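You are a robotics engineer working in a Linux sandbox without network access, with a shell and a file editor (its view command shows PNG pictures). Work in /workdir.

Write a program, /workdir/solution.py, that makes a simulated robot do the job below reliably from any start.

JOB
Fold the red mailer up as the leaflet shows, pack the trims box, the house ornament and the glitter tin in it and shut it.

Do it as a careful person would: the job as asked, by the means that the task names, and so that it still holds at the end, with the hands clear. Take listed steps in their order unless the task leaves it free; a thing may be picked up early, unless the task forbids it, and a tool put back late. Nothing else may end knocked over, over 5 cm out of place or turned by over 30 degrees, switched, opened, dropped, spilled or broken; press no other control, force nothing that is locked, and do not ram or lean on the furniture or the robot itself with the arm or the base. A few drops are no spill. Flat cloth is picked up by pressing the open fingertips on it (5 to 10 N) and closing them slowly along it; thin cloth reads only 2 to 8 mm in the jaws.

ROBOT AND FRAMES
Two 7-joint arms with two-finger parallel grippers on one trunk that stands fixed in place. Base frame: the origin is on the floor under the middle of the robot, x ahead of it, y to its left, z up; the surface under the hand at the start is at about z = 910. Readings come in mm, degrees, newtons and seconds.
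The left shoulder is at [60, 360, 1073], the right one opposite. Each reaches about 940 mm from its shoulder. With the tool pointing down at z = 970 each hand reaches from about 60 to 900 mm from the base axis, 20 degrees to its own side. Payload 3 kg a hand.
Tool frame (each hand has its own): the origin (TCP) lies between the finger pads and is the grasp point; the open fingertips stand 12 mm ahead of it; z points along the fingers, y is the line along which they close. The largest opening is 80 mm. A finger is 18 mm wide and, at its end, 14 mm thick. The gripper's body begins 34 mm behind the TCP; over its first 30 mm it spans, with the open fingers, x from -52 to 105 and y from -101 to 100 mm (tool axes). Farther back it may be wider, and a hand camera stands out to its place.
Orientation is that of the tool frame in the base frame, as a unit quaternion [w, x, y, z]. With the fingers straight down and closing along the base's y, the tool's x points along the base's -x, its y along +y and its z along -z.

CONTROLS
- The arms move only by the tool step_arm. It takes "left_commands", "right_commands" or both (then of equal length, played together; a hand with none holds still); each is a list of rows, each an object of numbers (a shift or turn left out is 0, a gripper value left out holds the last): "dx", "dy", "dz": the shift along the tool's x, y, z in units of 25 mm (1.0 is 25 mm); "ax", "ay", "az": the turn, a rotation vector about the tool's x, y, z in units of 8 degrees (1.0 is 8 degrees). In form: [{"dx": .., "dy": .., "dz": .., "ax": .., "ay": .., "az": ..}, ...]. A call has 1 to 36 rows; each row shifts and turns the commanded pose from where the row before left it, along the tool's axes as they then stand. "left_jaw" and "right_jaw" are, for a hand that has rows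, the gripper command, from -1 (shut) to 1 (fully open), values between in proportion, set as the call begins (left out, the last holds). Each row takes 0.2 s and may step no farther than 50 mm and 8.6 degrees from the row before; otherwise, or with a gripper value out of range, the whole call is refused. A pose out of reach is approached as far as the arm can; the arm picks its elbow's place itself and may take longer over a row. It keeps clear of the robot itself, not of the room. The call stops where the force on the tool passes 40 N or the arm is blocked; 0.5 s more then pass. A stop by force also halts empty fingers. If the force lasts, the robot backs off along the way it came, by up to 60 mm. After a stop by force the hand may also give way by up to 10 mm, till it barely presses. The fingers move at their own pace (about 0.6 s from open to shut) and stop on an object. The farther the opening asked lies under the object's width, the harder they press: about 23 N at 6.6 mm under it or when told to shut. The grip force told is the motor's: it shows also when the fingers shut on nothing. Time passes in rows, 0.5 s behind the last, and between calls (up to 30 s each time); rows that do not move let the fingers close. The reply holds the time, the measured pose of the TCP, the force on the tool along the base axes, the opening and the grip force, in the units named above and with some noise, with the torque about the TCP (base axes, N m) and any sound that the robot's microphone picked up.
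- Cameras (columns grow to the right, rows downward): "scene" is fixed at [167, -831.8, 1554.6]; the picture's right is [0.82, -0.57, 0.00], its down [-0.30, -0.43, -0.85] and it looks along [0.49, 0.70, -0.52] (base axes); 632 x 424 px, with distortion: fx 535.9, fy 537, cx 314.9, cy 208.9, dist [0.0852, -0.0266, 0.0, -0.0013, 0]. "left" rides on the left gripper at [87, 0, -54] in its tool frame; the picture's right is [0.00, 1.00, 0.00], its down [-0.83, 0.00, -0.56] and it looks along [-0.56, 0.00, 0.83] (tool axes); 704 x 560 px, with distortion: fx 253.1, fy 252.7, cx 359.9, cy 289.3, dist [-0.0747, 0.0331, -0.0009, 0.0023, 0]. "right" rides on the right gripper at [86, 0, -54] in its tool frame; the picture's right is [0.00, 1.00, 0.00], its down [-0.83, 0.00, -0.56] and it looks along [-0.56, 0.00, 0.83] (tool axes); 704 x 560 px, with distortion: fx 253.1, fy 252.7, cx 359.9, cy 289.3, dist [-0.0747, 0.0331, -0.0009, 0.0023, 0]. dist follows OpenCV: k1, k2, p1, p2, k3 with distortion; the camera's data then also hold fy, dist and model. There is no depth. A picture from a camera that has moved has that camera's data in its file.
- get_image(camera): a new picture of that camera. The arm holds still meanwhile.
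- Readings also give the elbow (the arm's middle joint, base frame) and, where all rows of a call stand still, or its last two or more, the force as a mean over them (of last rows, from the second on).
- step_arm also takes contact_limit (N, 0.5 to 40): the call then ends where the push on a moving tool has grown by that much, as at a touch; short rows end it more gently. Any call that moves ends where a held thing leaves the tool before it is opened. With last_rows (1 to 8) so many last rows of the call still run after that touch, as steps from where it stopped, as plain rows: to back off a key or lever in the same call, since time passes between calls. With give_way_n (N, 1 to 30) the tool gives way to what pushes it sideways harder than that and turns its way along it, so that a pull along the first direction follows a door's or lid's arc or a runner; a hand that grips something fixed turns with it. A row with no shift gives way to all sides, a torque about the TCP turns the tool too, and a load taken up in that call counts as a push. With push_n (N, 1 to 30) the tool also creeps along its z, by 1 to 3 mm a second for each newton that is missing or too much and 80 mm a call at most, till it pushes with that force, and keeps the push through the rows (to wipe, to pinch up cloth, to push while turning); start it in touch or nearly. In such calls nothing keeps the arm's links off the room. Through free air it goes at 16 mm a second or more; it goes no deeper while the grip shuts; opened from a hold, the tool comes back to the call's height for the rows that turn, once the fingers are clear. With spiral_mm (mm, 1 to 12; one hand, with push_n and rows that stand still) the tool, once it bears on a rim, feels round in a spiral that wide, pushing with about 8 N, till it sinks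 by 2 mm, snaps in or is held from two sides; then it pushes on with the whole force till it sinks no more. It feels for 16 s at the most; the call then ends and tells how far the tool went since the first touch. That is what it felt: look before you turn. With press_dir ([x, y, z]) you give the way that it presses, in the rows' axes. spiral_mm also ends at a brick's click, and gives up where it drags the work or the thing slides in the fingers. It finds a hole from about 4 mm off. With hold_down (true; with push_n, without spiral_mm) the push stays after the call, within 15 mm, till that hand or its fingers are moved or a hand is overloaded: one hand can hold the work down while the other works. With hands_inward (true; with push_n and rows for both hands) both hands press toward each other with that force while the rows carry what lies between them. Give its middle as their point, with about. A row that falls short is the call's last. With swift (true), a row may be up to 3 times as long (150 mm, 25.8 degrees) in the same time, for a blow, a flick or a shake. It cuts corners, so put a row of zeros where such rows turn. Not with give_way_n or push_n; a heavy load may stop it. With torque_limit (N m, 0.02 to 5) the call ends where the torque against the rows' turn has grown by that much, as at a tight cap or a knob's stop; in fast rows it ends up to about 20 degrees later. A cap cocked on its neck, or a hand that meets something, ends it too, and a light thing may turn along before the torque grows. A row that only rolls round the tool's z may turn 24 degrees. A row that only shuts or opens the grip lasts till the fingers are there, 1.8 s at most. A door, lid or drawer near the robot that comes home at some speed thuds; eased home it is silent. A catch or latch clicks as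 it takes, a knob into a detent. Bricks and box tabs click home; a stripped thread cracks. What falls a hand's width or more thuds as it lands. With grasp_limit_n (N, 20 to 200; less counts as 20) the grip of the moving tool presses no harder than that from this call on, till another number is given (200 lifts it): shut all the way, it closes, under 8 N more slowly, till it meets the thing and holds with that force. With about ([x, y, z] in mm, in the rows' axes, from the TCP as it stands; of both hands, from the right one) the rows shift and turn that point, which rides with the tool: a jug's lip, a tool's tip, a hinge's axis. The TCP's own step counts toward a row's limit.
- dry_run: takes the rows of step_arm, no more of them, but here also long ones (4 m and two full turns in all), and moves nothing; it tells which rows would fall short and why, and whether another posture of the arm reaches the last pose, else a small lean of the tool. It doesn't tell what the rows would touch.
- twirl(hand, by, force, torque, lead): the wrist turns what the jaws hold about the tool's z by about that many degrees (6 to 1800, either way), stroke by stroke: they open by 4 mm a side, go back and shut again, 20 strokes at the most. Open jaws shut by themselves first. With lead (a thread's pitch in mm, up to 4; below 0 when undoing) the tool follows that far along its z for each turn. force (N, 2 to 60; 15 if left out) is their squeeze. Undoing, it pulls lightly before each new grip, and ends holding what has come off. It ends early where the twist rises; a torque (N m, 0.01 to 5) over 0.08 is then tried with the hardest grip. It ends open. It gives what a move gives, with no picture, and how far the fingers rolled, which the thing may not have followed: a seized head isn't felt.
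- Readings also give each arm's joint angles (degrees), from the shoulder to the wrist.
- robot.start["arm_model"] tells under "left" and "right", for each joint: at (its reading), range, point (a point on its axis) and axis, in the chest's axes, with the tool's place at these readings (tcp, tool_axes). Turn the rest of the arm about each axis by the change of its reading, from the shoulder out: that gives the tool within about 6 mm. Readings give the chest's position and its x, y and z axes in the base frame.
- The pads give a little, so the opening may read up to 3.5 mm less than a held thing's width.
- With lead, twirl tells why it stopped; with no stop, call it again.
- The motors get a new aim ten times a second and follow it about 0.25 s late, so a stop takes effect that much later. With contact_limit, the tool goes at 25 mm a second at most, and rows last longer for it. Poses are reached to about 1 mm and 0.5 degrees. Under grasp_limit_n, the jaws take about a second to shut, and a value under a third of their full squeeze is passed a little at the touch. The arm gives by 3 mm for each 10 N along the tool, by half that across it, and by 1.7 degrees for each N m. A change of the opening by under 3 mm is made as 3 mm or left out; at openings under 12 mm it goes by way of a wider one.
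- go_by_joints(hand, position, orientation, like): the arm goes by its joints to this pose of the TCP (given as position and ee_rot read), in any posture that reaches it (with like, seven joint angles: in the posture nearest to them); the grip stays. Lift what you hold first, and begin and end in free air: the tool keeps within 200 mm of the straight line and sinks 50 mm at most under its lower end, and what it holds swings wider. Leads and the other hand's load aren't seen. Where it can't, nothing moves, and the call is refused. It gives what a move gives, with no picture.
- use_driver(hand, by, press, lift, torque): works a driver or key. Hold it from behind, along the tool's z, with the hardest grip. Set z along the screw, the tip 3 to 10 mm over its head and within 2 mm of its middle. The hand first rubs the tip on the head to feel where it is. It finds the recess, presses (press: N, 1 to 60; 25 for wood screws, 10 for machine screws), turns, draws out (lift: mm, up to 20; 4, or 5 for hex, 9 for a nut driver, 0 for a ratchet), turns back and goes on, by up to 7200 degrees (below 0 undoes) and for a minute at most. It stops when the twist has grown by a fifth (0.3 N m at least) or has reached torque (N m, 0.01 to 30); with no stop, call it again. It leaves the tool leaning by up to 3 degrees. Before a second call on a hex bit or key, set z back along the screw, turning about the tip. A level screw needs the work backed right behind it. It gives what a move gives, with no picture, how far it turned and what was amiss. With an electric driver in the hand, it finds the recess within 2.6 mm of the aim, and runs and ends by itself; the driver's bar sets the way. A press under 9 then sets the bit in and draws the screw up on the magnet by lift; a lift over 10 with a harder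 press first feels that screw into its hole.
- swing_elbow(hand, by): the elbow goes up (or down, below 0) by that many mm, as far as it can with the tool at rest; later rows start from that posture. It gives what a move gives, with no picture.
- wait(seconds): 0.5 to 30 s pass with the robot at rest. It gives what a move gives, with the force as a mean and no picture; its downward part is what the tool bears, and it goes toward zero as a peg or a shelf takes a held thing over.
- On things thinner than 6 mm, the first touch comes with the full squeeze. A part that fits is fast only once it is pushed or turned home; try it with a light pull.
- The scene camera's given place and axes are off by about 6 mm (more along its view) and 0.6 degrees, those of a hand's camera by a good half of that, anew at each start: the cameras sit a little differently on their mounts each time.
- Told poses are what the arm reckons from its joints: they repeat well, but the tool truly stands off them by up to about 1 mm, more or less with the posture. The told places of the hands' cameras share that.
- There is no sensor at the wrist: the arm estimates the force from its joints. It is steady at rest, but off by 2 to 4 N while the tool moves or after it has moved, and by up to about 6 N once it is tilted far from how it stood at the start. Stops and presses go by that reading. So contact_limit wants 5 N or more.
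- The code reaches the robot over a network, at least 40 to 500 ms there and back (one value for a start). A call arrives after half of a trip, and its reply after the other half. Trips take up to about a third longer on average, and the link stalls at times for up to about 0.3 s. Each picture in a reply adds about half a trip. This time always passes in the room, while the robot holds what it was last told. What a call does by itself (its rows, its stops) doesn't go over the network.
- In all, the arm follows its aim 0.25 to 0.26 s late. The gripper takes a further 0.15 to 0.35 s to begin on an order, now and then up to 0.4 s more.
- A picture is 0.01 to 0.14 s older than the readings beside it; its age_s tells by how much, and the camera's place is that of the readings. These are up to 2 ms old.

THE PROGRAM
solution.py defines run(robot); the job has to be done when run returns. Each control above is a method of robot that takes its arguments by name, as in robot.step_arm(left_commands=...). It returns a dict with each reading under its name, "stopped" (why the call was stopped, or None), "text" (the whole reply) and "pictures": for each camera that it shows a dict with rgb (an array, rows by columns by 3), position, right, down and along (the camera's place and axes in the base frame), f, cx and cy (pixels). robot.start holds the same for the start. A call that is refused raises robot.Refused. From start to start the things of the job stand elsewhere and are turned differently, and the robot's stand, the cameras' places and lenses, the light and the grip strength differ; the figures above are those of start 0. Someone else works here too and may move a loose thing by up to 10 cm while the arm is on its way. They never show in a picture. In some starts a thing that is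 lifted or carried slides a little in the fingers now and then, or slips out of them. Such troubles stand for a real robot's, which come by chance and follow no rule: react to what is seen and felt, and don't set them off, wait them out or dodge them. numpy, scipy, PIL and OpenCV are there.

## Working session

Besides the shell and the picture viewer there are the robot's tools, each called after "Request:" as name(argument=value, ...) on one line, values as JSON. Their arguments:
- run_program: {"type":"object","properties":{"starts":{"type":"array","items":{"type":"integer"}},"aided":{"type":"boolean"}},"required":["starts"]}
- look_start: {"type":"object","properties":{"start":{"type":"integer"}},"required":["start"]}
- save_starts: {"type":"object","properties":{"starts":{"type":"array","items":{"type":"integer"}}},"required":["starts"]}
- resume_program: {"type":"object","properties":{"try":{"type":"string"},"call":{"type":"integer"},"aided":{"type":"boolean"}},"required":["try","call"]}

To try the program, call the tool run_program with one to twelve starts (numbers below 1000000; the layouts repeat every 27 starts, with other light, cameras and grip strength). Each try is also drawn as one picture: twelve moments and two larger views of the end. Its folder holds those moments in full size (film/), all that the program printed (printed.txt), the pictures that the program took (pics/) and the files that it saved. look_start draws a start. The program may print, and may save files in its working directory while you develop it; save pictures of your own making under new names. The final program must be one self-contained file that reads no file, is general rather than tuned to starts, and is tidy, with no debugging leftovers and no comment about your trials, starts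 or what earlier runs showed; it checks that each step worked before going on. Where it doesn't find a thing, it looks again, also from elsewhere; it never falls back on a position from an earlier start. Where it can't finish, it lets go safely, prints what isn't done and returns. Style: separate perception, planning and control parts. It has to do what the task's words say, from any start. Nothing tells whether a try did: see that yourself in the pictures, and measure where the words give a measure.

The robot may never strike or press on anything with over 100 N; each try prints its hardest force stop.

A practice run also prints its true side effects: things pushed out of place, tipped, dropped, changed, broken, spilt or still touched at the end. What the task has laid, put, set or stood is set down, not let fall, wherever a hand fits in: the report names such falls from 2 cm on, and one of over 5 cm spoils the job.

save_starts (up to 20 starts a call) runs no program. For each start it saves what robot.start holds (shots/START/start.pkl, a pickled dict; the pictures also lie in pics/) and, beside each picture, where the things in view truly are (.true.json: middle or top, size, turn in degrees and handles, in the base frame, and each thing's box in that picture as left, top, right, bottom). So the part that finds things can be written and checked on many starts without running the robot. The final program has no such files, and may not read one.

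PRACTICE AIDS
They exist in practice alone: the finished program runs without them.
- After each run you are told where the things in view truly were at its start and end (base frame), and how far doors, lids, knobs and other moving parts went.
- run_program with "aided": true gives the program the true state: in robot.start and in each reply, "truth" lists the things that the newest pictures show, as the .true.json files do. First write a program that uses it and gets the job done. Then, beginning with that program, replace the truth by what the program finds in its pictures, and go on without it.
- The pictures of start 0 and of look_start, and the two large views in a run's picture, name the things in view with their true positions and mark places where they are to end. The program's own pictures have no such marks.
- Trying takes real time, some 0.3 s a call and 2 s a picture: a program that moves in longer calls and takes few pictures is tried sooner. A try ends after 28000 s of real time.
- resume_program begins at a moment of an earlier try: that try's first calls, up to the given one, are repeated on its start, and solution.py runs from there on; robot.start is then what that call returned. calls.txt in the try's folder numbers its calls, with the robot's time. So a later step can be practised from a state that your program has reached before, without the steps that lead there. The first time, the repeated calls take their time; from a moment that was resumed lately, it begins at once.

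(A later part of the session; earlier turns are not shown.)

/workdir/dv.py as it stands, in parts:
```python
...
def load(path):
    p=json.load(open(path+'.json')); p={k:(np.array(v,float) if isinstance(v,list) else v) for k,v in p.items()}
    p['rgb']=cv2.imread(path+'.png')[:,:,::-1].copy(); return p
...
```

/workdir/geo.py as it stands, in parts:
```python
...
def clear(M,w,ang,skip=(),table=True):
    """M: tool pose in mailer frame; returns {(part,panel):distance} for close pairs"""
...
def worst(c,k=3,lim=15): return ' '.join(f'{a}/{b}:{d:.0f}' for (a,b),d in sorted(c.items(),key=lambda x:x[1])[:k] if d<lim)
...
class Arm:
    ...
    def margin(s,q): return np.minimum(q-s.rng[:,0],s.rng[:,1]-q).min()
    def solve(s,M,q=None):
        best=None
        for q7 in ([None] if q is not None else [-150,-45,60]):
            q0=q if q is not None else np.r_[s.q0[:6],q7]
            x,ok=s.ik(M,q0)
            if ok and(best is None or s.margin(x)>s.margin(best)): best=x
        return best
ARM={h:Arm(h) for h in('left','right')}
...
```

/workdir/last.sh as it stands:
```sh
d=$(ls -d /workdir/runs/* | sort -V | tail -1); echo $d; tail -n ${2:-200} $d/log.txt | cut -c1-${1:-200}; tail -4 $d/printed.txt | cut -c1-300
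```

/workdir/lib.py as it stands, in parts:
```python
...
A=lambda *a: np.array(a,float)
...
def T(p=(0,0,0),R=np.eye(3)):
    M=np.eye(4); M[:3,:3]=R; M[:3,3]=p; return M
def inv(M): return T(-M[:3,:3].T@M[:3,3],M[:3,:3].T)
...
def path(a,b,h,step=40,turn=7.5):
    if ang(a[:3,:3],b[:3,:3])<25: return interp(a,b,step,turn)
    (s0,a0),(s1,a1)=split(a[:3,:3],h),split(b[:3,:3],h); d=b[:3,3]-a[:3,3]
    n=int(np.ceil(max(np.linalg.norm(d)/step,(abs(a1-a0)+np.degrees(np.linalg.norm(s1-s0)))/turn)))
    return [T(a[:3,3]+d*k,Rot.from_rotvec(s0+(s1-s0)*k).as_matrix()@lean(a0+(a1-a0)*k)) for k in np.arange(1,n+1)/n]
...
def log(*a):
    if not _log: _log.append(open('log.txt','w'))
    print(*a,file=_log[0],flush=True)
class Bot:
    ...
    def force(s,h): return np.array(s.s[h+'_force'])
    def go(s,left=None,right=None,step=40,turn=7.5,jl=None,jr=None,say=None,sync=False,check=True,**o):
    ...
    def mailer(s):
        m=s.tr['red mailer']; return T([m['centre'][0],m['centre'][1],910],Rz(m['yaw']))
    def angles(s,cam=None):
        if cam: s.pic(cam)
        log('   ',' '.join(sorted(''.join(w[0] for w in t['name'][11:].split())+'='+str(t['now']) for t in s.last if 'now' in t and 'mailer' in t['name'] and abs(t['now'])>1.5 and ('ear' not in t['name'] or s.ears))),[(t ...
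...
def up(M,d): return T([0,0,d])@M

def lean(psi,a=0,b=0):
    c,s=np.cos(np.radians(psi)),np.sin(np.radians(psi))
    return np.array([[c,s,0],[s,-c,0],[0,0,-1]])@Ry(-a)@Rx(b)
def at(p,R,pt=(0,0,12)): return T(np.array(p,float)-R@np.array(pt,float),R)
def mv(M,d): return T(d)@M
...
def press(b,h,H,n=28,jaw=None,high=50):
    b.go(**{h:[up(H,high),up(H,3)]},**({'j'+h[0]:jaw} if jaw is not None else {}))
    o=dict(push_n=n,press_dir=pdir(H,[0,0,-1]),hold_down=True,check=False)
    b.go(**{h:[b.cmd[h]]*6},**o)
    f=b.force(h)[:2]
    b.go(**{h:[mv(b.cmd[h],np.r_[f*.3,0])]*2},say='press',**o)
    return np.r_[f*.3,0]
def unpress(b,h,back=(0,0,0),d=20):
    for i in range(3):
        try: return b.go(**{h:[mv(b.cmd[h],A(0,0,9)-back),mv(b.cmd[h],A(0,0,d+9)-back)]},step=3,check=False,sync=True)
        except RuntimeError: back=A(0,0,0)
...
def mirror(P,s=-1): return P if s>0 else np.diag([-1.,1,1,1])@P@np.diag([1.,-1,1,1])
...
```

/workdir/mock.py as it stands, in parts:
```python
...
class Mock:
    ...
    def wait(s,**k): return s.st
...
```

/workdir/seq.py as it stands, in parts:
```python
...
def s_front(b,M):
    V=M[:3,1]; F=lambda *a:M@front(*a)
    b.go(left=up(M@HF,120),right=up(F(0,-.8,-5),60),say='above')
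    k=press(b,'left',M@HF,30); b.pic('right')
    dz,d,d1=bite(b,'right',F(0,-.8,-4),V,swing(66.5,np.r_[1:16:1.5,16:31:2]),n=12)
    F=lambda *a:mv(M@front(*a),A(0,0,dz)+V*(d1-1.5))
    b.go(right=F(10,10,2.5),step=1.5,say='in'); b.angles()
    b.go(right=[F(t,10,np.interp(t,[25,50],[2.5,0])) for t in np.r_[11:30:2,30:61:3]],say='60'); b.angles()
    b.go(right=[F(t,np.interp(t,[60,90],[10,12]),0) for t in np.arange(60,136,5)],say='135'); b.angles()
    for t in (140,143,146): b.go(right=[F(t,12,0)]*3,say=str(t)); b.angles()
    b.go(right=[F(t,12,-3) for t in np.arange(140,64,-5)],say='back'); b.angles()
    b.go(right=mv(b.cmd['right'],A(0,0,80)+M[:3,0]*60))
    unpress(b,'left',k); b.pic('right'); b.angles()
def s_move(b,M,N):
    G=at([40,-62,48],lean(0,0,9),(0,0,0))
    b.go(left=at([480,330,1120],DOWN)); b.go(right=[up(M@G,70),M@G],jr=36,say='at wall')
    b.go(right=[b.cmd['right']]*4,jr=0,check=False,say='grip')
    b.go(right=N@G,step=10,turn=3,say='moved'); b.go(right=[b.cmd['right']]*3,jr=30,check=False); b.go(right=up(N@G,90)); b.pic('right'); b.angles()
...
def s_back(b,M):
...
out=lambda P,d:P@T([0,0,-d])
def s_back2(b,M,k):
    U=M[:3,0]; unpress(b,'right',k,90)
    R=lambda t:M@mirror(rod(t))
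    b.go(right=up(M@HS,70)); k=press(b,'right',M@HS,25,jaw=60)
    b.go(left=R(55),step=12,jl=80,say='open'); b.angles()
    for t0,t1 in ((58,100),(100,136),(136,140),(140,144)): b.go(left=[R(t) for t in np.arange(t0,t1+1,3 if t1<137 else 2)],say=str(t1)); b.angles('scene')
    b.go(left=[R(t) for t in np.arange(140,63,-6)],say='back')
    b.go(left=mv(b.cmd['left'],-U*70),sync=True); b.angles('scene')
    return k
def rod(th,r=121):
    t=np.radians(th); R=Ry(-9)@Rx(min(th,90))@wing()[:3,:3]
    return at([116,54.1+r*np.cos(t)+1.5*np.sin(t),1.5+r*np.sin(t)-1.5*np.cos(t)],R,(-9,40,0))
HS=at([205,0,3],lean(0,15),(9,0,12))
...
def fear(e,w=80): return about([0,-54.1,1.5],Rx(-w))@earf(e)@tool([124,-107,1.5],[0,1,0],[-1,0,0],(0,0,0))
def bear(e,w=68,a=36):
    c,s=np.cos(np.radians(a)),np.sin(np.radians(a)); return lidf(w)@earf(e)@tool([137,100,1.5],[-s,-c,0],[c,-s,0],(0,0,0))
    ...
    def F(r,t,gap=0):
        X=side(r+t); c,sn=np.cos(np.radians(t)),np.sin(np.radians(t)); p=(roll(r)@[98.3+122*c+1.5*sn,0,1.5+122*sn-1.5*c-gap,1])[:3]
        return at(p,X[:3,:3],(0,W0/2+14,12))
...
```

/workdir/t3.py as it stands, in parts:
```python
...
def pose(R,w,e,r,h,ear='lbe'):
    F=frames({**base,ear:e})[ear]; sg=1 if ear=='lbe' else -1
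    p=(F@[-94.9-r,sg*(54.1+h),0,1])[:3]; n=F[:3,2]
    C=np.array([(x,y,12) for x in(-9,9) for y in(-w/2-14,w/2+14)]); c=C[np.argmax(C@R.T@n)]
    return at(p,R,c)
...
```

```bash
cd /workdir; cut -c1-220 runs/040_start2/log.txt; head -5 runs/040_start2/calls.txt; tail -30 runs/040_start2/calls.txt | cut -c1-150
```

```text
#7 t=140.8 press r p[594.1 -74.4 926.8] e[ 2.1 -0.2 -3.1] 0.4 F[-1.7  0.  25.1] w60.5 
#9 t=143.6 open l p[ 691.7  235.4 1040.3] e[ 0.6 -0.1  0.8] 0.4 F[ 0.2 -1.9 -1.5] w80.0 
    bw=48.7 l=1.6 llw=3.4 row=2.1 [([590.0, 123.0, 917.0], -89.0, 3)]
#11 t=148.0 100 l p[ 590.1  239.2 1040.3] e[1.5 0.4 0.6] 0.3 F[1.6 0.3 0.1] w80.0 
    l=5.0 llw=4.4 [([590.0, 123.0, 913.0], -89.0, 1)]
#14 t=153.4 136 l p[ 523.7  239.1 1005.5] e[1.6 0.3 0.1] 0.3 F[ 0.3 -0.7  1.9] w80.0 
    l=5.0 llw=4.2 [([590.0, 123.0, 912.0], -89.0, 0)]
#17 t=156.0 140 l p[518.2 239.1 999.8] e[1.8 0.3 0.6] 0.3 F[ 0.8 -1.2  1.4] w80.0 
    l=5.3 llw=5.2 [([590.0, 123.0, 912.0], -89.0, 0)]
#20 t=158.7 144 l p[512.5 239.1 992.8] e[1.4 0.3 0.2] 0.3 F[ 0.3 -0.3  3.8] w80.0 
    l=8.8 lbe=-3.6 llw=9.0 rbe=-3.6 [([590.0, 123.0, 912.0], -89.0, 0)]
#23 t=163.6 back l p[ 662.5  237.7 1046.1] e[1.4 1.1 0.1] 0.2 F[-2.8 -0.4 -2.2] w80.0 
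     [([590.0, 123.0, 912.0], -89.0, 0)]
#28 t=171.6 fear l p[511.1 254.4 953.7] e[ 0.8 -0.5 -0.1] 0.3 F[-4.7  0.4 -0.1] w0.0 
#30 t=175.1 45 l p[548.5 258.1 953.9] e[-0.3  0.4  0.1] 0.4 F[-7.7  2.4 -1.6] w0.0 
    fw=107.8 lfe=13.2 low=-2.5 [([597.0, 123.0, 913.0], -91.0, 1)]
#32 t=178.4 90 l p[570.3 239.9 955. ] e[0.5 3.5 1.2] 0.4 F[-4.3 10.1  2.8] w0.0 
    fw=118.1 lfe=15.2 liw=1.6 low=-6.6 row=1.7 [([610.0, 119.0, 914.0], -94.0, 2)]
#34 t=181.5 125 l p[568.6 215.5 954.5] e[0.4 0.2 0.7] 0.3 F[-2.5  3.7  0.3] w0.0 
    bw=66.5 fw=115.0 lfe=2.5 [([612.0, 118.0, 912.0], -95.0, 0)]
#36 t=183.4 135 l p[566.  207.8 954.1] e[ 0.4 -0.4  0.3] 0.2 F[-1.9  3.8 -1.1] w0.0 
    bw=66.5 fw=111.8 lfe=2.5 [([612.0, 118.0, 912.0], -95.0, 0)]
#38 t=185.4 145 l p[562.1 201.  954.2] e[-0.1 -0.3  0.4] 0.2 F[-1.4  2.   1.4] w0.0 
    bw=66.5 fw=106.8 lfe=2.5 [([612.0, 118.0, 912.0], -95.0, 0)]
    fw=80.5 lfe=3.3 [([613.0, 118.0, 912.0], -95.0, 0)]
#43 t=194.7 bear l p[681.5 262.1 953.9] e[ 0.9 -0.7  0.1] 0.1 F[-2.6  0.6  0.9] w0.0 
#45 t=198.1 45 l p[633.4 259.5 958.9] e[ 0.6 -0.4  0. ] 0.2 F[-0.3  0.5 -0.3] w0.0 
    bw=66.3 lfe=3.3 [([613.0, 118.0, 912.0], -95.0, 0)]
#47 t=201.5 90 l p[614.  236.2 959. ] e[ 0.8 -0.2 -0.3] 0.3 F[-1.3  1.2 -0.4] w0.0 
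    fw=80.5 lfe=3.3 [([613.0, 118.0, 912.0], -95.0, 0)]
#49 t=204.5 125 l p[613.6 214.5 959.5] e[ 0.4 -0.3  0.2] 0.3 F[-1.4  2.8  0.5] w0.0 
    bw=66.3 fw=80.5 lfe=3.3 [([613.0, 118.0, 912.0], -95.0, 0)]
#51 t=206.5 135 l p[616.7 206.4 959.5] e[ 1.  -1.1  0.2] 0.4 F[-2.   1.1 -1.7] w0.0 
    bw=66.3 fw=80.5 lfe=3.3 [([613.0, 118.0, 912.0], -95.0, 0)]
#53 t=208.5 145 l p[620.  200.1 959.9] e[ 0.8 -0.3  0.6] 0.4 F[-2.   1.7 -0.5] w0.0 
    bw=66.3 fw=80.5 lfe=3.3 [([613.0, 118.0, 912.0], -95.0, 0)]
    lfe=3.3 [([613.0, 118.0, 912.0], -95.0, 0)]
1 0.3 s dry_run
2 3.9 s step_arm
3 4.4 s dry_run
4 6.2 s step_arm
5 8.4 s step_arm
97 166.5 s dry_run
98 171.6 s step_arm
99 172.1 s dry_run
100 175.1 s step_arm
101 175.5 s dry_run
102 178.4 s step_arm
103 178.9 s dry_run
104 181.5 s step_arm
105 181.9 s dry_run
106 183.4 s step_arm
107 183.9 s dry_run
108 185.4 s step_arm
109 185.9 s dry_run
110 189.2 s step_arm
111 189.7 s get_image
112 190.3 s dry_run
113 194.7 s step_arm
114 195.1 s dry_run
115 198.1 s step_arm
116 198.6 s dry_run
117 201.5 s step_arm
118 201.9 s dry_run
119 204.5 s step_arm
120 204.9 s dry_run
121 206.5 s step_arm
122 206.9 s dry_run
123 208.5 s step_arm
124 209.0 s dry_run
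125 213.1 s step_arm
126 213.5 s get_image
```

```bash
cd /workdir; cat >> seq.py <<'E'
def crease(th,r=59,u=30):
    t=np.radians(th); return at([u,54.1+r*np.cos(t)+1.5*np.sin(t),1.5+r*np.sin(t)-1.5*np.cos(t)],lean(90,8),(-9,0,12))
def s_back3(b,M):
    U=M[:3,0]; R=lambda t:M@mirror(rod(t))
    unpress(b,'right',d=120); b.angles('right')
    b.go(right=[M@up(crease(125),100),M@crease(122)],jr=0,say='over',sync=True); b.angles('right')
    b.go(right=[M@crease(t) for t in np.r_[124:143:2]],say='142'); b.angles()
    for t in np.r_[144:166:2]:
        b.go(right=[M@crease(t)]*2,say=str(t),check=False); b.angles()
        if b.force('right')[2]>24: break
    b.r.wait(seconds=5); b.n+=1
    b.go(right=[M@crease(t) for t in np.r_[t-2:122:-3]]+[M@up(crease(125),60),M@mv(crease(125),A(200,0,100))]); b.angles()
    b.go(left=[R(t) for t in np.arange(140,73,-6)],say='back'); b.angles()
    b.go(left=mv(b.cmd['left'],-U*70),sync=True); b.angles('right'); b.angles('left')
E
cat > solution.py <<'E'
import sys; sys.path.insert(0,'/workdir')
from seq import *
def run(robot):
    b=Bot(robot); b.ears=True; M=T([590,123,910],Rz(-89)); s_back3(b,M)
E
python3 mock.py /workdir/runs/040_start2/st020.pkl
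```

```text
Traceback (most recent call last):
  File "/workdir/mock.py", line 26, in <module>
    os.chdir('/tmp'); m=Mock(pickle.load(open(f,'rb'))); runpy.run_path('/workdir/solution.py')['run'](m); print('ok',m.n,'calls')
                                         ~~~~^^^^^^^^
FileNotFoundError: [Errno 2] No such file or directory: '/workdir/runs/040_start2/st020.pkl'
```

Request:
resume_program(try="040_start2", call=92, aided=true)

```text
start 2: the program ran to its end; ended at 214 s after 28 calls; force stops 1, the hardest at 40 N; side effects: none; picture: runs/058_start2/film.png
truly, at the start (base frame, mm): red mailer middle [630.0, 126.0, 911.0], turned -92.0 degrees; trims box middle [798.0, -95.0, 919.0], turned 25.0 degrees; red mailer inside top [634.0, 126.0, 913.0], turned -92.0 degrees; house ornament middle [500.0, -160.0, 919.0], turned -166.0 degrees; glitter tin middle [640.0, -185.0, 919.0], turned -36.0 degrees; red door gable middle [502.0, -350.0, 975.0], turned -135.0 degrees; window wall middle [442.0, -290.0, 949.0], turned -135.0 degrees; window wall middle [472.0, -320.0, 949.0], turned -135.0 degrees; snowy tree middle [565.0, -257.0, 957.0], turned -90.0 degrees; blue window gable middle [531.0, -380.0, 975.0], turned -135.0 degrees; red mailer left front ear middle [546.0, 248.0, 911.0], turned to -0.0 degrees (shut 90.0, open 0.0); red mailer front wall middle [542.0, 129.0, 911.0], turned to 0.0 degrees (shut 90.0, open 0.0); snowy tree middle [618.0, -310.0, 957.0], turned -90.0 degrees; red mailer left outer wall middle [633.0, 259.0, 911.0], turned to -0.0 degrees (shut 90.0, open 0.0); wall holder middle [487.0, -335.0, 919.0], turned -135.0 degrees; red mailer left wall top middle [634.0, 296.0, 911.0], turned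 to 0.0 degrees (shut 90.0, open 0.0)
truly, at the end (base frame, mm): red mailer middle [582.0, 118.0, 911.0], turned -85.0 degrees; trims box middle [798.0, -95.0, 919.0], turned 25.0 degrees; red mailer inside top [586.0, 118.0, 913.0], turned -85.0 degrees; house ornament middle [500.0, -160.0, 919.0], turned -166.0 degrees; glitter tin middle [640.0, -185.0, 919.0], turned -36.0 degrees; red mailer left lid wing middle [624.0, 234.0, 1032.0], turned to 0.2 degrees (shut 90.0, open 0.0); red mailer left back ear middle [638.0, 238.0, 944.0], turned to -32.4 degrees (shut 90.0, open 0.0); red mailer right lid wing middle [644.0, 11.0, 1032.0], turned to 0.9 degrees (shut 90.0, open 0.0); red mailer left wall top middle [567.0, 287.0, 912.0], turned to 0.0 degrees (shut 90.0, open 0.0); red mailer left inner wall middle [563.0, 323.0, 912.0], turned to -0.1 degrees (shut 90.0, open 0.0); red mailer left outer wall middle [570.0, 250.0, 912.0], turned to 0.0 degrees (shut 90.0, open 0.0); red mailer right inner wall middle [601.0, -88.0, 912.0], turned to 0.1 degrees (shut 90.0, open 0.0); red mailer right wall top middle [597.0, -52.0, 912.0], turned to -0.1 degrees (shut 90.0, open 0.0); red mailer right back ear middle [659.0, 9.0, 944.0], turned to -32.5 degrees (shut 90.0, open 0.0); red mailer lid middle [635.0, 122.0, 1032.0], turned to 1.1 degrees (shut 90.0, open 0.0); red mailer right outer wall middle [594.0, -14.0, 912.0], turned to 0.0 degrees (shut 90.0, open 0.0)
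truly, parts that move: red mailer left front ear turns from 90 (shut) to 0 (open) degrees: -0 at the start, -9.6 to -0 on the way, -1.1 at the end; red mailer front wall turns from 90 (shut) to 0 (open) degrees: 0 at the start, 0 to 139.7 on the way, 64.1 at the end; red mailer left outer wall turns from 90 (shut) to 0 (open) degrees: -0 at the start, -0 to 0.2 on the way, 0 at the end; red mailer left wall top turns from 90 (shut) to 0 (open) degrees: 0 at the start, -0.1 to 0 on the way, 0 at the end; red mailer right front ear turns from 90 (shut) to 0 (open) degrees: -0 at the start, -9.6 to -0 on the way, -0.6 at the end; red mailer right outer wall turns from 90 (shut) to 0 (open) degrees: -0 at the start, -0.9 to 2.5 on the way, 0 at the end; red mailer right wall top turns from 90 (shut) to 0 (open) degrees: 0 at the start, -0.7 to 4.3 on the way, -0.1 at the end; red mailer back wall turns from 90 (shut) to 0 (open) degrees: -0 at the start, -0.3 to 157.4 on the way, 90.1 at the end
```

```bash
cd /workdir; bash last.sh 220
```

```text
/workdir/runs/058_start2
    fw=79.4 l=7.7 lbe=-4.9 llw=7.9 [([589.0, 123.0, 912.0], -89.0, 0)]
#5 t=176.2 over r p[625.2  94.7 973.1] e[-0.   1.1  0.1] 0.3 F[0.7 0.9 0.5] w0.0 
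    bw=137.9 fw=79.4 l=7.4 lbe=-4.9 llw=7.7 rbe=-4.9 [([590.0, 124.0, 912.0], -88.0, 0)]
#8 t=180.1 142 r p[610.6  92.6 962.1] e[ 1.  -0.7  2.5] 0.3 F[1.8 0.2 4.8] w0.0 
    bw=139.1 fw=79.3 l=5.2 lbe=-6.0 llw=5.1 rbe=-6.0 [([588.0, 123.0, 911.0], -88.0, 0)]
#9 t=181.5 144 r p[609.9  92.5 961.3] e[ 1.5 -0.8  3.3] 0.3 F[ 1.9 -0.4  6.6] w0.0 
    bw=139.9 fw=79.2 l=3.8 lbe=-7.4 llw=3.5 rbe=-7.4 [([588.0, 123.0, 911.0], -88.0, 0)]
#10 t=182.8 146 r p[609.   92.6 960.6] e[ 1.9 -0.7  4.2] 0.4 F[2.9 0.9 7.9] w0.0 
    bw=140.7 fw=79.2 l=2.5 lbe=-8.9 llw=2.0 rbe=-8.9 [([588.0, 123.0, 911.0], -88.0, 0)]
#11 t=184.2 148 r p[608.4  92.5 959.7] e[ 2.4 -0.8  5. ] 0.4 F[3.9 1.5 8.2] w0.0 
    bw=141.7 fw=79.2 l=2.1 lbe=-11.0 rbe=-11.0 [([588.0, 123.0, 911.0], -88.0, 0)]
#12 t=185.6 150 r p[607.4  92.5 958.4] e[ 2.5 -0.8  5.5] 0.4 F[4.  1.4 9.9] w0.0 
    bw=143.3 fw=79.2 l=2.1 lbe=-14.0 rbe=-14.0 [([588.0, 123.0, 911.0], -88.0, 0)]
#13 t=186.9 152 r p[606.6  92.5 957.4] e[ 2.8 -0.7  6.2] 0.4 F[ 5.1  1.  11.1] w0.0 
    bw=144.6 fw=79.2 l=2.1 lbe=-17.4 rbe=-17.4 [([588.0, 123.0, 911.0], -88.0, 0)]
#14 t=188.3 154 r p[605.7  92.5 956.3] e[ 2.9 -0.7  7. ] 0.5 F[ 4.2  1.3 12.3] w0.0 
    bw=145.9 fw=79.2 l=2.1 lbe=-20.7 rbe=-20.7 [([588.0, 123.0, 911.0], -88.0, 0)]
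#15 t=189.6 156 r p[604.9  92.4 955.3] e[ 3.  -0.8  7.8] 0.5 F[ 4.5  0.4 13. ] w0.0 
    bw=147.1 fw=79.2 l=2.1 lbe=-24.0 rbe=-24.0 [([588.0, 123.0, 911.0], -88.0, 0)]
#16 t=191.0 158 r p[604.4  92.5 954.3] e[ 3.3 -0.7  8.7] 0.5 F[ 3.5 -0.3 14.5] w0.0 
    bw=148.3 fw=79.2 l=2.1 lbe=-27.6 rbe=-27.6 [([588.0, 123.0, 911.0], -88.0, 0)]
#17 t=192.4 160 r p[603.7  92.5 953.3] e[ 3.4 -0.7  9.6] 0.5 F[ 5.2  1.7 16.3] w0.0 
    bw=149.4 fw=79.0 lbe=-30.3 rbe=-30.3 [([588.0, 123.0, 911.0], -88.0, 0)]
#18 t=193.7 162 r p[602.9  92.3 952.2] e[ 3.3 -0.9 10.4] 0.5 F[ 4.7  1.4 17.8] w0.0 
    bw=150.6 fw=77.0 lbe=-35.1 rbe=-35.1 [([588.0, 123.0, 911.0], -88.0, 0)]
#19 t=195.1 164 r p[602.1  92.5 950.6] e[ 3.2 -0.7 10.8] 0.4 F[ 2.8 -0.9 17.7] w0.0 
    bw=152.5 fw=73.4 lbe=-42.2 rbe=-42.2 [([588.0, 123.0, 911.0], -88.0, 0)]
    bw=139.8 fw=64.1 lbe=-32.5 llw=1.7 [([586.0, 124.0, 912.0], -87.0, 0)]
#24 t=210.8 back l p[ 641.6  236.  1046. ] e[ 0.7 -0.1 -0.7] 0.2 F[-1.6 -0.5 -0.7] w80.0 
    bw=90.1 lbe=-32.4 [([582.0, 118.0, 911.0], -85.0, 0)]
    lbe=-32.4 rbe=-32.5 [([582.0, 118.0, 911.0], -85.0, 0)]
    lbe=-32.4 rbe=-32.5 [([582.0, 118.0, 911.0], -85.0, 0)]
```

```bash
cd /workdir
cat > t4.py <<'E'
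from seq import *
from geo import *
import seq
M0=T([595,125,910],Rz(-90))
for w in(80,86):
  for a in (30,36,42):
    print('bw',w,'a',a)
    for e in(-8,30,60,90,110,118,124):
        X=seq.bear(e,w,a); ang=dict(fw=84,bw=w,rbe=e,l=1)
        q=ARM['right'].solve(M0@X); ql=ARM['left'].solve(M0@mirror(X))
        print('  ',e,worst(clear(X,3,ang,skip=[('f','rbe')]),4,20),None if q is None else round(ARM['right'].margin(q)),None if ql is None else round(ARM['left'].margin(ql)))
for e in(22,60,90,120,132,140):
    X=seq.fear(e,84); ang=dict(fw=84,bw=84,rbe=65,rfe=e)
    print(e,worst(clear(X,3,ang,skip=[('f','rfe')]),4,20))
E
python3 t4.py; cut -c1-200 runs/044_start2/log.txt
```

```text
bw 80 a 30
   -8 body/rlw:-5 l7/rlw:9 f+b/rlw:16 f-b/rlw:16 65 73
   30 body/rlw:-0 l7/rlw:11 body/rfe:18 f+/bw:20 64 51
   60 body/rlw:13 body/fw:16 pilot/tf:16 cam/rfe:18 56 41
   90 pilot/tf:11 cam/fw:12 cam/rfe:12 f+/bw:20 63 40
   110 body/l:-2 cam/fw:-1 pilot/tf:4 f+/bw:12 40 45
   118 body/l:-11 cam/fw:-7 pilot/tf:2 body/bw:6 33 48
   124 body/l:-19 cam/fw:-8 pilot/tf:-1 body/bw:0 28 42
bw 80 a 36
   -8 body/rlw:0 l7/rlw:14 f+/bw:19 f-/bw:19 65 73
   30 body/rlw:4 body/rfe:15 l7/rlw:17 f+/bw:19 61 50
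   60 cam/rfe:12 body/fw:13 body/rlw:18 f+/bw:19 46 39
   90 cam/fw:7 cam/rfe:7 f+/bw:19 f-/bw:19 54 37
   110 cam/fw:-5 body/l:3 f+/bw:12 pilot/tf:12 33 43
   118 cam/fw:-12 body/l:-9 body/bw:6 f+/bw:9 27 39
   124 body/l:-16 cam/fw:-13 body/bw:-1 pilot/tf:6 24 33
bw 80 a 42
   -8 body/rlw:5 cam/table:9 cam/riw:13 f+/bw:18 65 72
   30 body/rlw:9 body/rfe:11 cam/riw:17 f+/bw:18 58 49
   60 cam/rfe:6 body/fw:10 body/rfe:16 f+/bw:18 37 39
   90 cam/fw:2 cam/rfe:2 f+/bw:18 f-/bw:18 44 37
   110 cam/fw:-9 body/l:7 f+/bw:11 f-/bw:15 26 35
   118 cam/fw:-16 body/l:-5 body/bw:6 f+/bw:9 22 29
   124 cam/fw:-16 body/l:-13 body/bw:-1 f+/bw:7 19 25
bw 86 a 30
   -8 body/rlw:-5 l7/rlw:9 f+b/rlw:16 f-b/rlw:16 69 67
   30 body/rlw:-0 body/rfe:6 l7/rlw:11 body/fw:13 58 47
   60 body/fw:4 cam/rfe:13 body/rlw:13 body/rfe:14 47 37
   90 cam/fw:8 cam/rfe:8 pilot/tf:11 f+/bw:20 53 36
   110 cam/fw:-3 body/l:-2 pilot/tf:4 f+/bw:12 32 42
   118 body/l:-11 cam/fw:-10 pilot/tf:2 body/bw:6 25 38
   124 body/l:-19 cam/fw:-14 pilot/tf:-1 body/bw:0 22 32
bw 86 a 36
   -8 body/rlw:0 l7/rlw:14 f+/bw:19 f-/bw:19 69 68
   30 body/rfe:3 body/rlw:4 body/fw:12 l7/rlw:17 53 46
   60 body/fw:1 cam/rfe:8 body/rfe:9 body/rlw:18 38 38
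   90 cam/fw:4 cam/rfe:4 f+/bw:19 f-/bw:19 42 36
   110 cam/fw:-7 body/l:3 body/rfe:11 f+/bw:12 25 33
   118 cam/fw:-13 body/l:-9 body/bw:6 body/rfe:6 20 27
   124 body/l:-16 cam/fw:-16 body/bw:-1 body/rfe:4 17 23
bw 86 a 42
   -8 body/rlw:5 cam/riw:12 cam/table:14 f+/bw:18 68 69
   30 body/rfe:-0 body/rlw:9 body/fw:12 cam/riw:14 51 46
   60 body/fw:-3 cam/rfe:3 body/rfe:4 cam/riw:17 30 40
   90 cam/fw:1 cam/rfe:1 body/fw:16 body/rfe:16 32 28
   110 cam/fw:-10 body/rfe:6 body/l:7 body/fw:11 18 20
   118 cam/fw:-16 body/l:-5 body/rfe:0 body/fw:6 15 16
   124 cam/fw:-16 body/l:-13 body/bw:-1 body/rfe:-1 12 14
22 body/rlw:9 body/l:17 f+b/fw:18 f-b/fw:18
60 body/l:18 f+b/fw:18 f-b/fw:18 f+/fw:19
90 f+b/fw:18 f-b/fw:18 f+/fw:19 f-/fw:19
120 f+b/fw:4 f+/fw:6 f-b/fw:12 f-/fw:12
132 f+b/fw:1 f+/fw:2 f-b/fw:10 f-/fw:10
140 f+b/fw:-2 f+/fw:-0 f-b/fw:9 f-/fw:9
#6 t=251.9 astride r p[662.6 -15.5 954.1] e[ 0.1 -0.1  0. ] 0.4 F[ 0.4 -0.5  2. ] w40.2 
#7 t=254.2 pinch r p[662.6 -15.1 953.6] e[ 0.1  0.3 -0.5] 0.3 F[-1.5  2.   1.6] w2.8 
#9 t=259.6 118 r p[627.4  47.4 968. ] e[-0.1  1.2  0. ] 0.8 F[-1.1  4.5 -3.4] w3.7 
    bw=61.7 fw=76.0 lbe=64.0 lfe=74.8 liw=5.1 low=-7.8 lwt=3.5 rbe=114.7 [([595.0, 122.0, 924.0], -88.0, 1)]
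    lbe=64.0 lfe=74.8 rbe=59.9 [([595.0, 121.0, 912.0], -89.0, 0)]
#19 t=274.8 astride r p[539.4  -1.1 966. ] e[0.9 0.2 0.5] 0.2 F[1.  1.5 0.2] w39.8 
#20 t=276.9 pinch r p[539.7  -0.  967.1] e[1.2 1.3 1.6] 0.6 F[3.6 3.5 0.7] w2.8 
#22 t=282.1 132 r p[550.8  41.6 969.3] e[ 2.1 -3.6  1.9] 1.7 F[-1.4 -5.6  5.2] w2.8 
    bw=62.6 fw=77.7 lbe=64.0 lfe=74.8 rbe=59.9 rfe=128.0 [([593.0, 121.0, 912.0], -89.0, 0)]
    fw=78.3 lbe=64.0 lfe=74.8 rbe=59.8 rfe=68.4 [([594.0, 121.0, 912.0], -89.0, 0)]
    lbe=64.0 lfe=74.8 llw=-2.8 rbe=59.8 rfe=68.4 [([594.0, 121.0, 912.0], -89.0, 0)]
    lbe=64.0 lfe=74.8 llw=-2.8 rbe=59.8 rfe=68.3 [([593.0, 121.0, 912.0], -88.0, 0)]
#36 t=307.5 at wall l p[530.8 178.5 944.8] e[ 0.4 -0.3 -0.1] 0.4 F[-5.   1.6  2.9] w35.6 r p[ 604.2 -179.2 1030.2] e[ 0.8 -1.2  0.5] 0.3 F[0.6 2.6 1.9] w49.7 
#37 t=309.4 grip l p[530.8 178.5 944.9] e[ 0.4 -0.3  0. ] 0.3 F[-3.2  0.9  1.9] w2.8 
#39 t=312.7 roll l p[ 529.8  200.5 1000.5] e[ 0.2  0.4 -1. ] 0.4 F[-0.9 -1.2 -0.9] w2.8 
    bw=62.8 fw=68.1 lbe=63.9 lfe=74.7 liw=2.7 low=6.0 lwt=3.0 rfe=68.3 [([591.0, 133.0, 978.0], -88.0, 22)]
#42 t=315.9 under r p[ 601.  -117.5 1010. ] e[-0.3  0.6  0.3] 0.2 F[1.4 1.  1.8] w49.7 
    bw=62.8 fw=67.7 lbe=63.9 lfe=74.7 liw=2.7 low=6.2 lwt=3.0 rfe=68.3 [([591.0, 132.0, 977.0], -88.0, 22)]
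#44 t=320.4 unroll l p[529.9 180.6 944.9] e[-0.5  1.8  0. ] 0.2 F[-0.9 -1.5  5.5] w2.8 r p[ 598.7  -67.5 1005.4] e[-0.9  0.2 -0.2] 0.1 F[ 0.7 -0.2  2.1] w49.7 
    fw=78.9 lbe=63.9 lfe=74.7 rbe=70.8 rfe=80.1 riw=6.8 row=57.4 rwt=7.8 [([593.0, 124.0, 912.0], -87.0, 0)]
#46 t=323.2 90 r p[ 597.4  -16.4 1017.9] e[-0.4 -0.1  0.3] 0.1 F[0.  1.7 1.3] w49.7 
    fw=78.8 lbe=63.9 lfe=74.7 rbe=85.6 rfe=87.6 riw=6.5 row=82.8 rwt=7.2 [([592.0, 124.0, 912.0], -87.0, 0)]
#49 t=326.7 130 r p[ 595.8   16.6 1002.1] e[-0.8 -1.1  0.6] 0.1 F[ 1.6 -0.1  1.9] w49.7 
    fw=78.9 lbe=63.9 lfe=74.7 rbe=90.1 rfe=90.2 riw=13.6 row=90.4 rwt=26.8 [([592.0, 124.0, 912.0], -88.0, 0)]
#52 t=330.2 160 r p[595.7  26.6 994.8] e[-0.6 -0.8  1.5] 0.3 F[ 1.2 -0.9  3.9] w49.7 
    fw=79.0 lbe=63.9 lfe=74.7 rbe=91.0 rfe=90.3 riw=14.3 row=89.7 rwt=57.4 [([592.0, 124.0, 911.0], -88.0, 0)]
#55 t=333.7 175 r p[595.7  30.7 991.1] e[-0.4 -0.2  1.4] 0.1 F[0.7 1.1 3.9] w49.7 
    bw=62.0 fw=79.1 lbe=63.9 lfe=74.7 rbe=93.4 rfe=93.0 riw=23.0 row=90.2 rwt=64.9 [([592.0, 124.0, 911.0], -88.0, 0)]
#61 t=341.7 210 r p[595.6  35.5 975.5] e[-0.4  0.1  1.8] 0.2 F[-0.2  1.1  3.6] w49.7 
    bw=62.0 fw=79.0 lfe=74.7 rbe=89.5 rfe=88.9 riw=56.3 row=87.8 rwt=70.0 [([592.0, 125.0, 911.0], -88.0, 0)]
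#64 t=345.1 238 r p[595.3  27.4 955.6] e[-1.   0.8  1.2] 0.2 F[-0.9  1.9  2.2] w49.9 
    bw=62.0 fw=79.0 lfe=74.6 rbe=89.1 rfe=89.1 riw=87.9 row=88.5 rwt=63.5 [([592.0, 122.0, 911.0], -87.0, 0)]
#67 t=347.9 pinch r p[594.9  25.7 950.4] e[-1.4 -0.4  1.4] 0.2 F[-1.5  0.7  3. ] w34.3 
    bw=62.1 fw=79.0 lfe=74.5 rbe=89.1 rfe=89.1 riw=90.5 row=88.6 rwt=61.1 [([592.0, 110.0, 911.0], -87.0, 0)]
#69 t=350.8 pinch r p[595.5  25.1 950.5] e[-0.8 -1.   1.5] 0.2 F[-1.4 -0.7  3.8] w22.1 
    bw=62.2 fw=79.0 lfe=74.5 rbe=89.6 rfe=89.3 riw=106.9 row=89.4 rwt=56.2 [([594.0, 115.0, 911.0], -88.0, 0)]
#71 t=353.2 pinch r p[595.4  25.2 950.6] e[-0.9 -0.9  1.6] 0.2 F[-1.6 -0.3  3.3] w18.4 
    bw=62.3 fw=79.1 lfe=74.5 rbe=89.6 rfe=89.4 riw=113.1 row=89.6 rwt=53.9 [([594.0, 116.0, 911.0], -88.0, 0)]
    bw=62.3 fw=79.1 lfe=74.5 rbe=89.7 rfe=89.4 riw=114.0 row=89.7 rwt=53.6 [([594.0, 116.0, 911.0], -88.0, 0)]
    fw=79.2 lfe=74.4 rbe=71.1 rfe=80.7 riw=70.4 row=58.7 rwt=41.7 [([553.0, 132.0, 951.0], -91.0, 48)]
```

```bash
cd /workdir; python3 - <<'E'
s=open('seq.py').read()
s=s.replace("""    for t in (140,143,146): b.go(right=[F(t,12,0)]*3,say=str(t)); b.angles()
    b.go(right=[F(t,12,-3) for t in np.arange(140,64,-5)],say='back'); b.angles()""",
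"""    for t in np.r_[142:170:3]:
        b.go(right=[F(t,12,0)]*2,check=False,say=str(t)); b.angles()
        p=inv(M)@b.pose('right')@[9,40,12,1]; a=np.degrees(np.arctan2(p[2]-dz-1.5,-(p[1]+54.1-(d1-1.5))))+1.5; log('est',a)
        if a>148 or b.force('right')[2]>22: break
    b.go(right=[F(t,12,-3) for t in np.arange(t-5,70,-5)],say='back'); b.angles()""")
s=s.replace("""    for t0,t1 in ((58,100),(100,136),(136,140),(140,144)): b.go(left=[R(t) for t in np.arange(t0,t1+1,3 if t1<137 else 2)],say=str(t1)); b.angles('scene')
    b.go(left=[R(t) for t in np.arange(140,63,-6)],say='back')
    b.go(left=mv(b.cmd['left'],-U*70),sync=True); b.angles('scene')
    return k""","""    b.go(left=[R(t) for t in np.r_[58:143:4,143]],say='143'); b.angles()
    s_back3(b,M)""")
i=s.index("def s_back3")
s=s[:i]+'''def s_back3(b,M):
    U=M[:3,0]; R=lambda t:M@mirror(rod(t))
    unpress(b,'right',d=120)
    b.go(right=[M@up(crease(125),100),M@crease(122)],jr=0,say='over',sync=True); b.angles('right')
    b.go(right=[M@crease(t) for t in np.r_[126:151:3]],say='150'); b.angles()
    for t in np.r_[153:170:2.5]:
        b.go(right=[M@crease(t)]*2,say=str(t),check=False); b.angles()
        p=inv(M)@b.pose('right')@[-9,0,12,1]; a=np.degrees(np.arctan2(p[2]-1.5,p[1]-54.1))+1.5; log('est',a)
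        if a>148.5 or b.force('right')[2]>20: break
    b.go(right=[M@crease(t) for t in np.r_[t-4:122:-4]]+[M@up(crease(125),60),M@mv(crease(125),A(200,0,100))]); b.angles()
    b.go(left=[R(t) for t in np.arange(140,73,-6)],say='back'); b.angles()
    b.go(left=mv(b.cmd['left'],-U*70),sync=True); b.angles('right')
def hold(b,M,h):
    H=M@mirror(HS,1 if h=='right' else -1); b.go(**{h:up(H,150)}); return press(b,h,H,25,jaw=60)
def s_ears(b,M,h,w=84):
    s=1 if h=='right' else -1; P=lambda X:M@mirror(X,s); go=lambda X,**o:b.go(**{h:X},**o); J=lambda w:{'j'+h[0]:w}
    for f,e0,pre,push in((lambda e:bear(e,w),-5,A(55,0,0),30),(lambda e:fear(e,w),22,None,30)):
        X=out(f(e0),70) if pre is None else mv(f(e0),pre)
        go([P(mv(X,A(15,0,40))),P(X)],**J(40 if pre is not None else 50),sync=True); go(P(f(e0)),step=15,say='astride'); go([P(f(e0))]*4,**J(0),check=False,say='pinch'); b.angles()
        if b.s[h+'_gripper_width']<1.5: raise RuntimeError('no pinch')
        go([P(f(e)) for e in np.linspace(e0,90,int((90-e0)/6)+2)[1:]],say='90'); b.angles()
        X=f(90); go([P(mv(X,A(-4,0,0)))]*3,**J(20),check=False); b.angles()
        for d in (push-10,push): go(P(mv(X,A(-10-d,0,0))),step=5,say='push'); b.angles()
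        go(P(mv(X,A(8,0,0))),step=8); go(out(b.cmd[h],60)); b.angles(h)
    go(mv(b.cmd[h],M[:3,0]*s*60+A(0,0,40)))
'''
open('seq.py','w').write(s)
E
grep -n "s_move\|s_front" runs/*/solution.py 2>/dev/null | head; ls runs/026_start2 | head -20; cut -c1-200 runs/026_start2/log.txt; cat runs/026_start2/calls.txt | sed -n '40,60p'
```

```text
runs/025_start2/solution.py:4:    b=Bot(robot); M=T([630,126,910],Rz(-92)); s_front(b,M)
runs/026_start2/solution.py:5:    N=T([595,126,910],Rz(-90)); s_move(b,M,N); s_back(b,b.mailer())
calls.txt
film
film.png
log.txt
pics
printed.txt
solution.py
#1 t=61.0 None l p[652.4 183.9 995.7] e[ 0.4  0.2 -0.5] 0.1 F[-1.3  2.3 -0.9] w80.0  stops so far: 1, the hardest at 40 N
#3 t=64.6 None l p[ 480.3  329.2 1131.7] e[ 0.3 -0.8 -0.3] 0.3 F[-1.6  1.2 -0.5] w80.0  stops so far: 1, the hardest at 40 N
#5 t=68.0 at wall r p[569.8  85.1 958.3] e[-0.2 -0.9  0.3] 0.1 F[1.2 0.  1.8] w36.1  stops so far: 1, the hardest at 40 N
#6 t=70.1 grip r p[569.8  85.  958.3] e[-0.2 -1.   0.3] 0.1 F[ 1.2 -0.2  1.9] w2.8  stops so far: 1, the hardest at 40 N
#8 t=72.3 moved r p[532.8  84.6 958.5] e[-0.2 -1.4  0.5] 0.2 F[1.2 1.3 2.5] w2.8  stops so far: 1, the hardest at 40 N
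#9 t=74.3 None r p[532.6  84.4 958.1] e[-0.4 -1.6  0.1] 0.2 F[ 0.3  0.8 -0.3] w29.7  stops so far: 1, the hardest at 40 N
#11 t=76.5 None r p[ 532.9   84.7 1047.8] e[-0.1 -1.3 -0.2] 0.1 F[ 0.6  0.8 -0.1] w29.7  stops so far: 1, the hardest at 40 N
    fw=80.5 [([594.0, 126.0, 912.0], -90.0, 0)]
#14 t=80.8 above l p[ 587.   175.6 1017. ] e[ 0.2 -0.4  0.9] 0.3 F[-1.7  1.8 -0.7] w80.0 r p[777.2  22.2 977.7] e[-0.6 -0.4  0.3] 0.3 F[-0.9  1.8  1. ] w80.0  stops so far: 1, the hardest at 40 N
#16 t=82.8 None l p[586.8 175.8 930.1] e[ 0.  -0.2  1. ] 0.2 F[-2.2  1.   0.2] w80.0  stops so far: 1, the hardest at 40 N
#17 t=85.0 None l p[587.8 175.8 926.3] e[ 1.  -0.2 -2.8] 0.8 F[-9.9  3.5 24.7] w80.0  stops so far: 1, the hardest at 40 N
#18 t=86.4 press l p[587.4 175.8 926.3] e[ 3.6 -1.2 -2.8] 1.1 F[-2.1  0.  20.4] w80.0  stops so far: 1, the hardest at 40 N
#21 t=89.0 None r p[775.4  21.6 933. ] e[-1.4 -1.   1.6] 0.3 F[-0.3  2.1  0.9] w80.0  stops so far: 1, the hardest at 40 N
#22 t=92.2 None r p[775.1  21.6 927. ] e[-1.7 -1.   5.6] 0.6 F[-0.4  2.7  1.7] w80.0 STOP stops so far: 1, the hardest at 40 N stopped in row 10 (right hand): the force on the tool changed by as much 
#23 t=93.6 None r p[777.6  22.1 927.8] e[ 0.8 -0.5  0.8] 0.2 F[-1.4  1.7  3.1] w80.0  stops so far: 1, the hardest at 40 N
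#24 t=95.7 None r p[769.4  21.6 928.7] e[-7.4 -1.   1.7] 0.3 F[3.8 1.5 3.2] w80.0  stops so far: 1, the hardest at 40 N
#25 t=102.1 None r p[ 689.5   21.4 1016.4] e[-60.8  -1.2   0.1] 0.6 F[0.1 1.6 0.6] w80.0  stops so far: 1, the hardest at 40 N
bite dz -0.4 edge 7.4 top 60.8 [3.8 1.5 3.2] [0.1 1.6 0.6]
    fw=80.5 [([594.0, 126.0, 911.0], -90.0, 0)]
#26 t=106.4 None r p[ 727.9   20.8 1015.9] e[-60.9  -1.8  -0.4] 0.6 F[-0.3  1.6  1.5] w80.0  stops so far: 1, the hardest at 40 N
    fw=80.4 [([594.0, 126.0, 911.0], -90.0, 0)]
#27 t=110.0 None r p[774.1  22.9 927.9] e[-0.3  0.3  0.9] 0.3 F[-0.3  2.7  4.2] w80.0  stops so far: 1, the hardest at 40 N
#28 t=117.8 None l p[ 587.5  176.1 1013. ] e[  0.7   0.1 -15.1] 0.4 F[-2.5  0.2 -3.5] w80.0  stops so far: 1, the hardest at 40 N
#30 t=121.8 None l p[593.9 307.2 996.9] e[-0.1 -0.7 -0.8] 0.4 F[-1.8 -1.3  0.2] w80.0  stops so far: 1, the hardest at 40 N
#32 t=123.8 None l p[593.8 306.6 930.4] e[-0.2 -1.3 -0.3] 0.4 F[-0.4 -1.3  0. ] w60.0  stops so far: 1, the hardest at 40 N
#33 t=126.0 None l p[593.9 307.1 927.6] e[-0.1 -0.8 -3.1] 0.3 F[-9.4 -1.4 24.1] w59.8  stops so far: 1, the hardest at 40 N
#34 t=127.4 press l p[593.9 307.1 927.7] e[ 2.7 -0.4 -3. ] 0.3 F[-1.1 -0.7 24.4] w59.8  stops so far: 1, the hardest at 40 N
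#36 t=130.2 in r p[768.1  23.2 937.2] e[0.6 0.6 0.2] 0.3 F[0.1 1.1 1.1] w80.0  stops so far: 1, the hardest at 40 N
     [([594.0, 126.0, 912.0], -90.0, 0)]
#38 t=136.6 60 r p[ 689.9   22.5 1057.2] e[ 0.7 -0.1  0.2] 0.3 F[0.2 0.9 0.8] w80.0  stops so far: 1, the hardest at 40 N
     [([594.0, 126.0, 912.0], -90.0, 0)]
#40 t=142.0 135 r p[ 507.8   23.9 1038.2] e[-0.2  1.3 -0.5] 0.3 F[0.6 2.8 1.9] w80.0  stops so far: 1, the hardest at 40 N
    fw=80.4 [([594.0, 126.0, 912.0], -90.0, 0)]
#42 t=144.7 142 r p[ 490.4   24.2 1020. ] e[0.2 1.6 0. ] 0.3 F[0.8 2.7 1.2] w80.0  stops so far: 1, the hardest at 40 N
    fw=80.4 [([594.0, 126.0, 912.0], -90.0, 0)]
#44 t=147.0 149 r p[ 480.4   24.5 1004.6] e[ 0.6  1.9 -0.6] 0.3 F[0.8 2.5 0.6] w80.0  stops so far: 1, the hardest at 40 N
    fw=80.4 [([594.0, 126.0, 912.0], -90.0, 0)]
#46 t=149.2 155 r p[472.8  24.  991.4] e[ 0.4  1.4 -0.2] 0.3 F[0.9 2.7 1.8] w80.0  stops so far: 1, the hardest at 40 N
    fw=80.4 [([594.0, 126.0, 912.0], -90.0, 0)]
#48 t=154.2 back r p[ 680.3   23.  1059.7] e[ 0.7  0.4 -0. ] 0.3 F[-0.3  2.5  1. ] w80.0  stops so far: 1, the hardest at 40 N
     [([594.0, 126.0, 912.0], -90.0, 0)]
#50 t=157.0 None r p[ 679.6  -55.7 1089.7] e[ 0.   1.7 -0. ] 0.3 F[-0.1  1.8  1.6] w80.0  stops so far: 1, the hardest at 40 N
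    fw=80.4 [([594.0, 126.0, 912.0], -90.0, 0)]
40 72.3 s step_arm
41 74.3 s step_arm
42 74.8 s dry_run
43 76.5 s step_arm
44 77.0 s get_image
45 77.7 s dry_run
46 80.8 s step_arm
47 81.3 s dry_run
48 82.8 s step_arm
49 85.0 s step_arm
50 86.4 s step_arm
51 86.8 s get_image
52 87.4 s dry_run
53 89.0 s step_arm
54 92.2 s step_arm
55 93.6 s step_arm
56 95.7 s step_arm
57 102.1 s step_arm
58 106.4 s step_arm
59 110.0 s step_arm
60 117.8 s step_arm
```

```bash
cd /workdir; cat > solution.py <<'E'
import sys; sys.path.insert(0,'/workdir')
from seq import *
def run(robot):
    b=Bot(robot); M=T([630,126,910],Rz(-92)); s_front(b,M); M=b.mailer()
    N=T([595,126,910],Rz(-90)); s_move(b,M,N); log('== back',b.n); s_back(b,b.mailer()); b.ears=True
    log('== ears',b.n); M=b.mailer(); k=hold(b,M,'right'); s_ears(b,M,'left'); unpress(b,'right',k,100)
    log('== ears2',b.n); M=b.mailer(); k=hold(b,M,'left'); s_ears(b,M,'right'); unpress(b,'left',k,100)
E
sed -i 's/G=at(\[40,-62,48\],lean(0,0,9),(0,0,0))/G=at([40,-59,48],lean(0,0,5),(0,0,0))/' seq.py
python3 - <<'E'
import pickle,json
st=pickle.load(open('/workdir/shots/2/start.pkl','rb')); st.pop('pictures'); st['truth']=json.load(open('/workdir/shots/2/pics/000_scene.true.json'))['things']; pickle.dump(st,open('/workdir/s2.pkl','wb'))
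E
python3 mock.py /workdir/s2.pkl
```

```text
Traceback (most recent call last):
  File "/workdir/mock.py", line 26, in <module>
    os.chdir('/tmp'); m=Mock(pickle.load(open(f,'rb'))); runpy.run_path('/workdir/solution.py')['run'](m); print('ok',m.n,'calls')
                                                         ~~~~~~~~~~~~~~~~~~~~~~~~~~~~~~~~~~~~~~~~~~~~~^^^
  File "/workdir/solution.py", line 5, in run
    N=T([595,126,910],Rz(-90)); s_move(b,M,N); log('== back',b.n); s_back(b,b.mailer()); b.ears=True
                                                                   ~~~~~~^^^^^^^^^^^^^^
  File "/workdir/seq.py", line 46, in s_back
    b.go(right=[M@blank(26*k,5*k)@G for k in np.linspace(.1,1,10)],say='roll'); b.pic('left'); b.angles(); log(b.tr['red mailer left lid wing']['centre'],W(26,-11,0,0,-47,-10,165)@[0,0,0,1])
                                                                                                               ~~~~^^^^^^^^^^^^^^^^^^^^^^^^^^^^
KeyError: 'red mailer left lid wing'
```

```bash
cd /workdir; sed -i "s/; log(b.tr\['red mailer left lid wing'\]\['centre'\],W(26,-11,0,0,-47,-10,165)@\[0,0,0,1\])//" seq.py; python3 mock.py /workdir/s2.pkl
```

```text
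ok 107 calls
```

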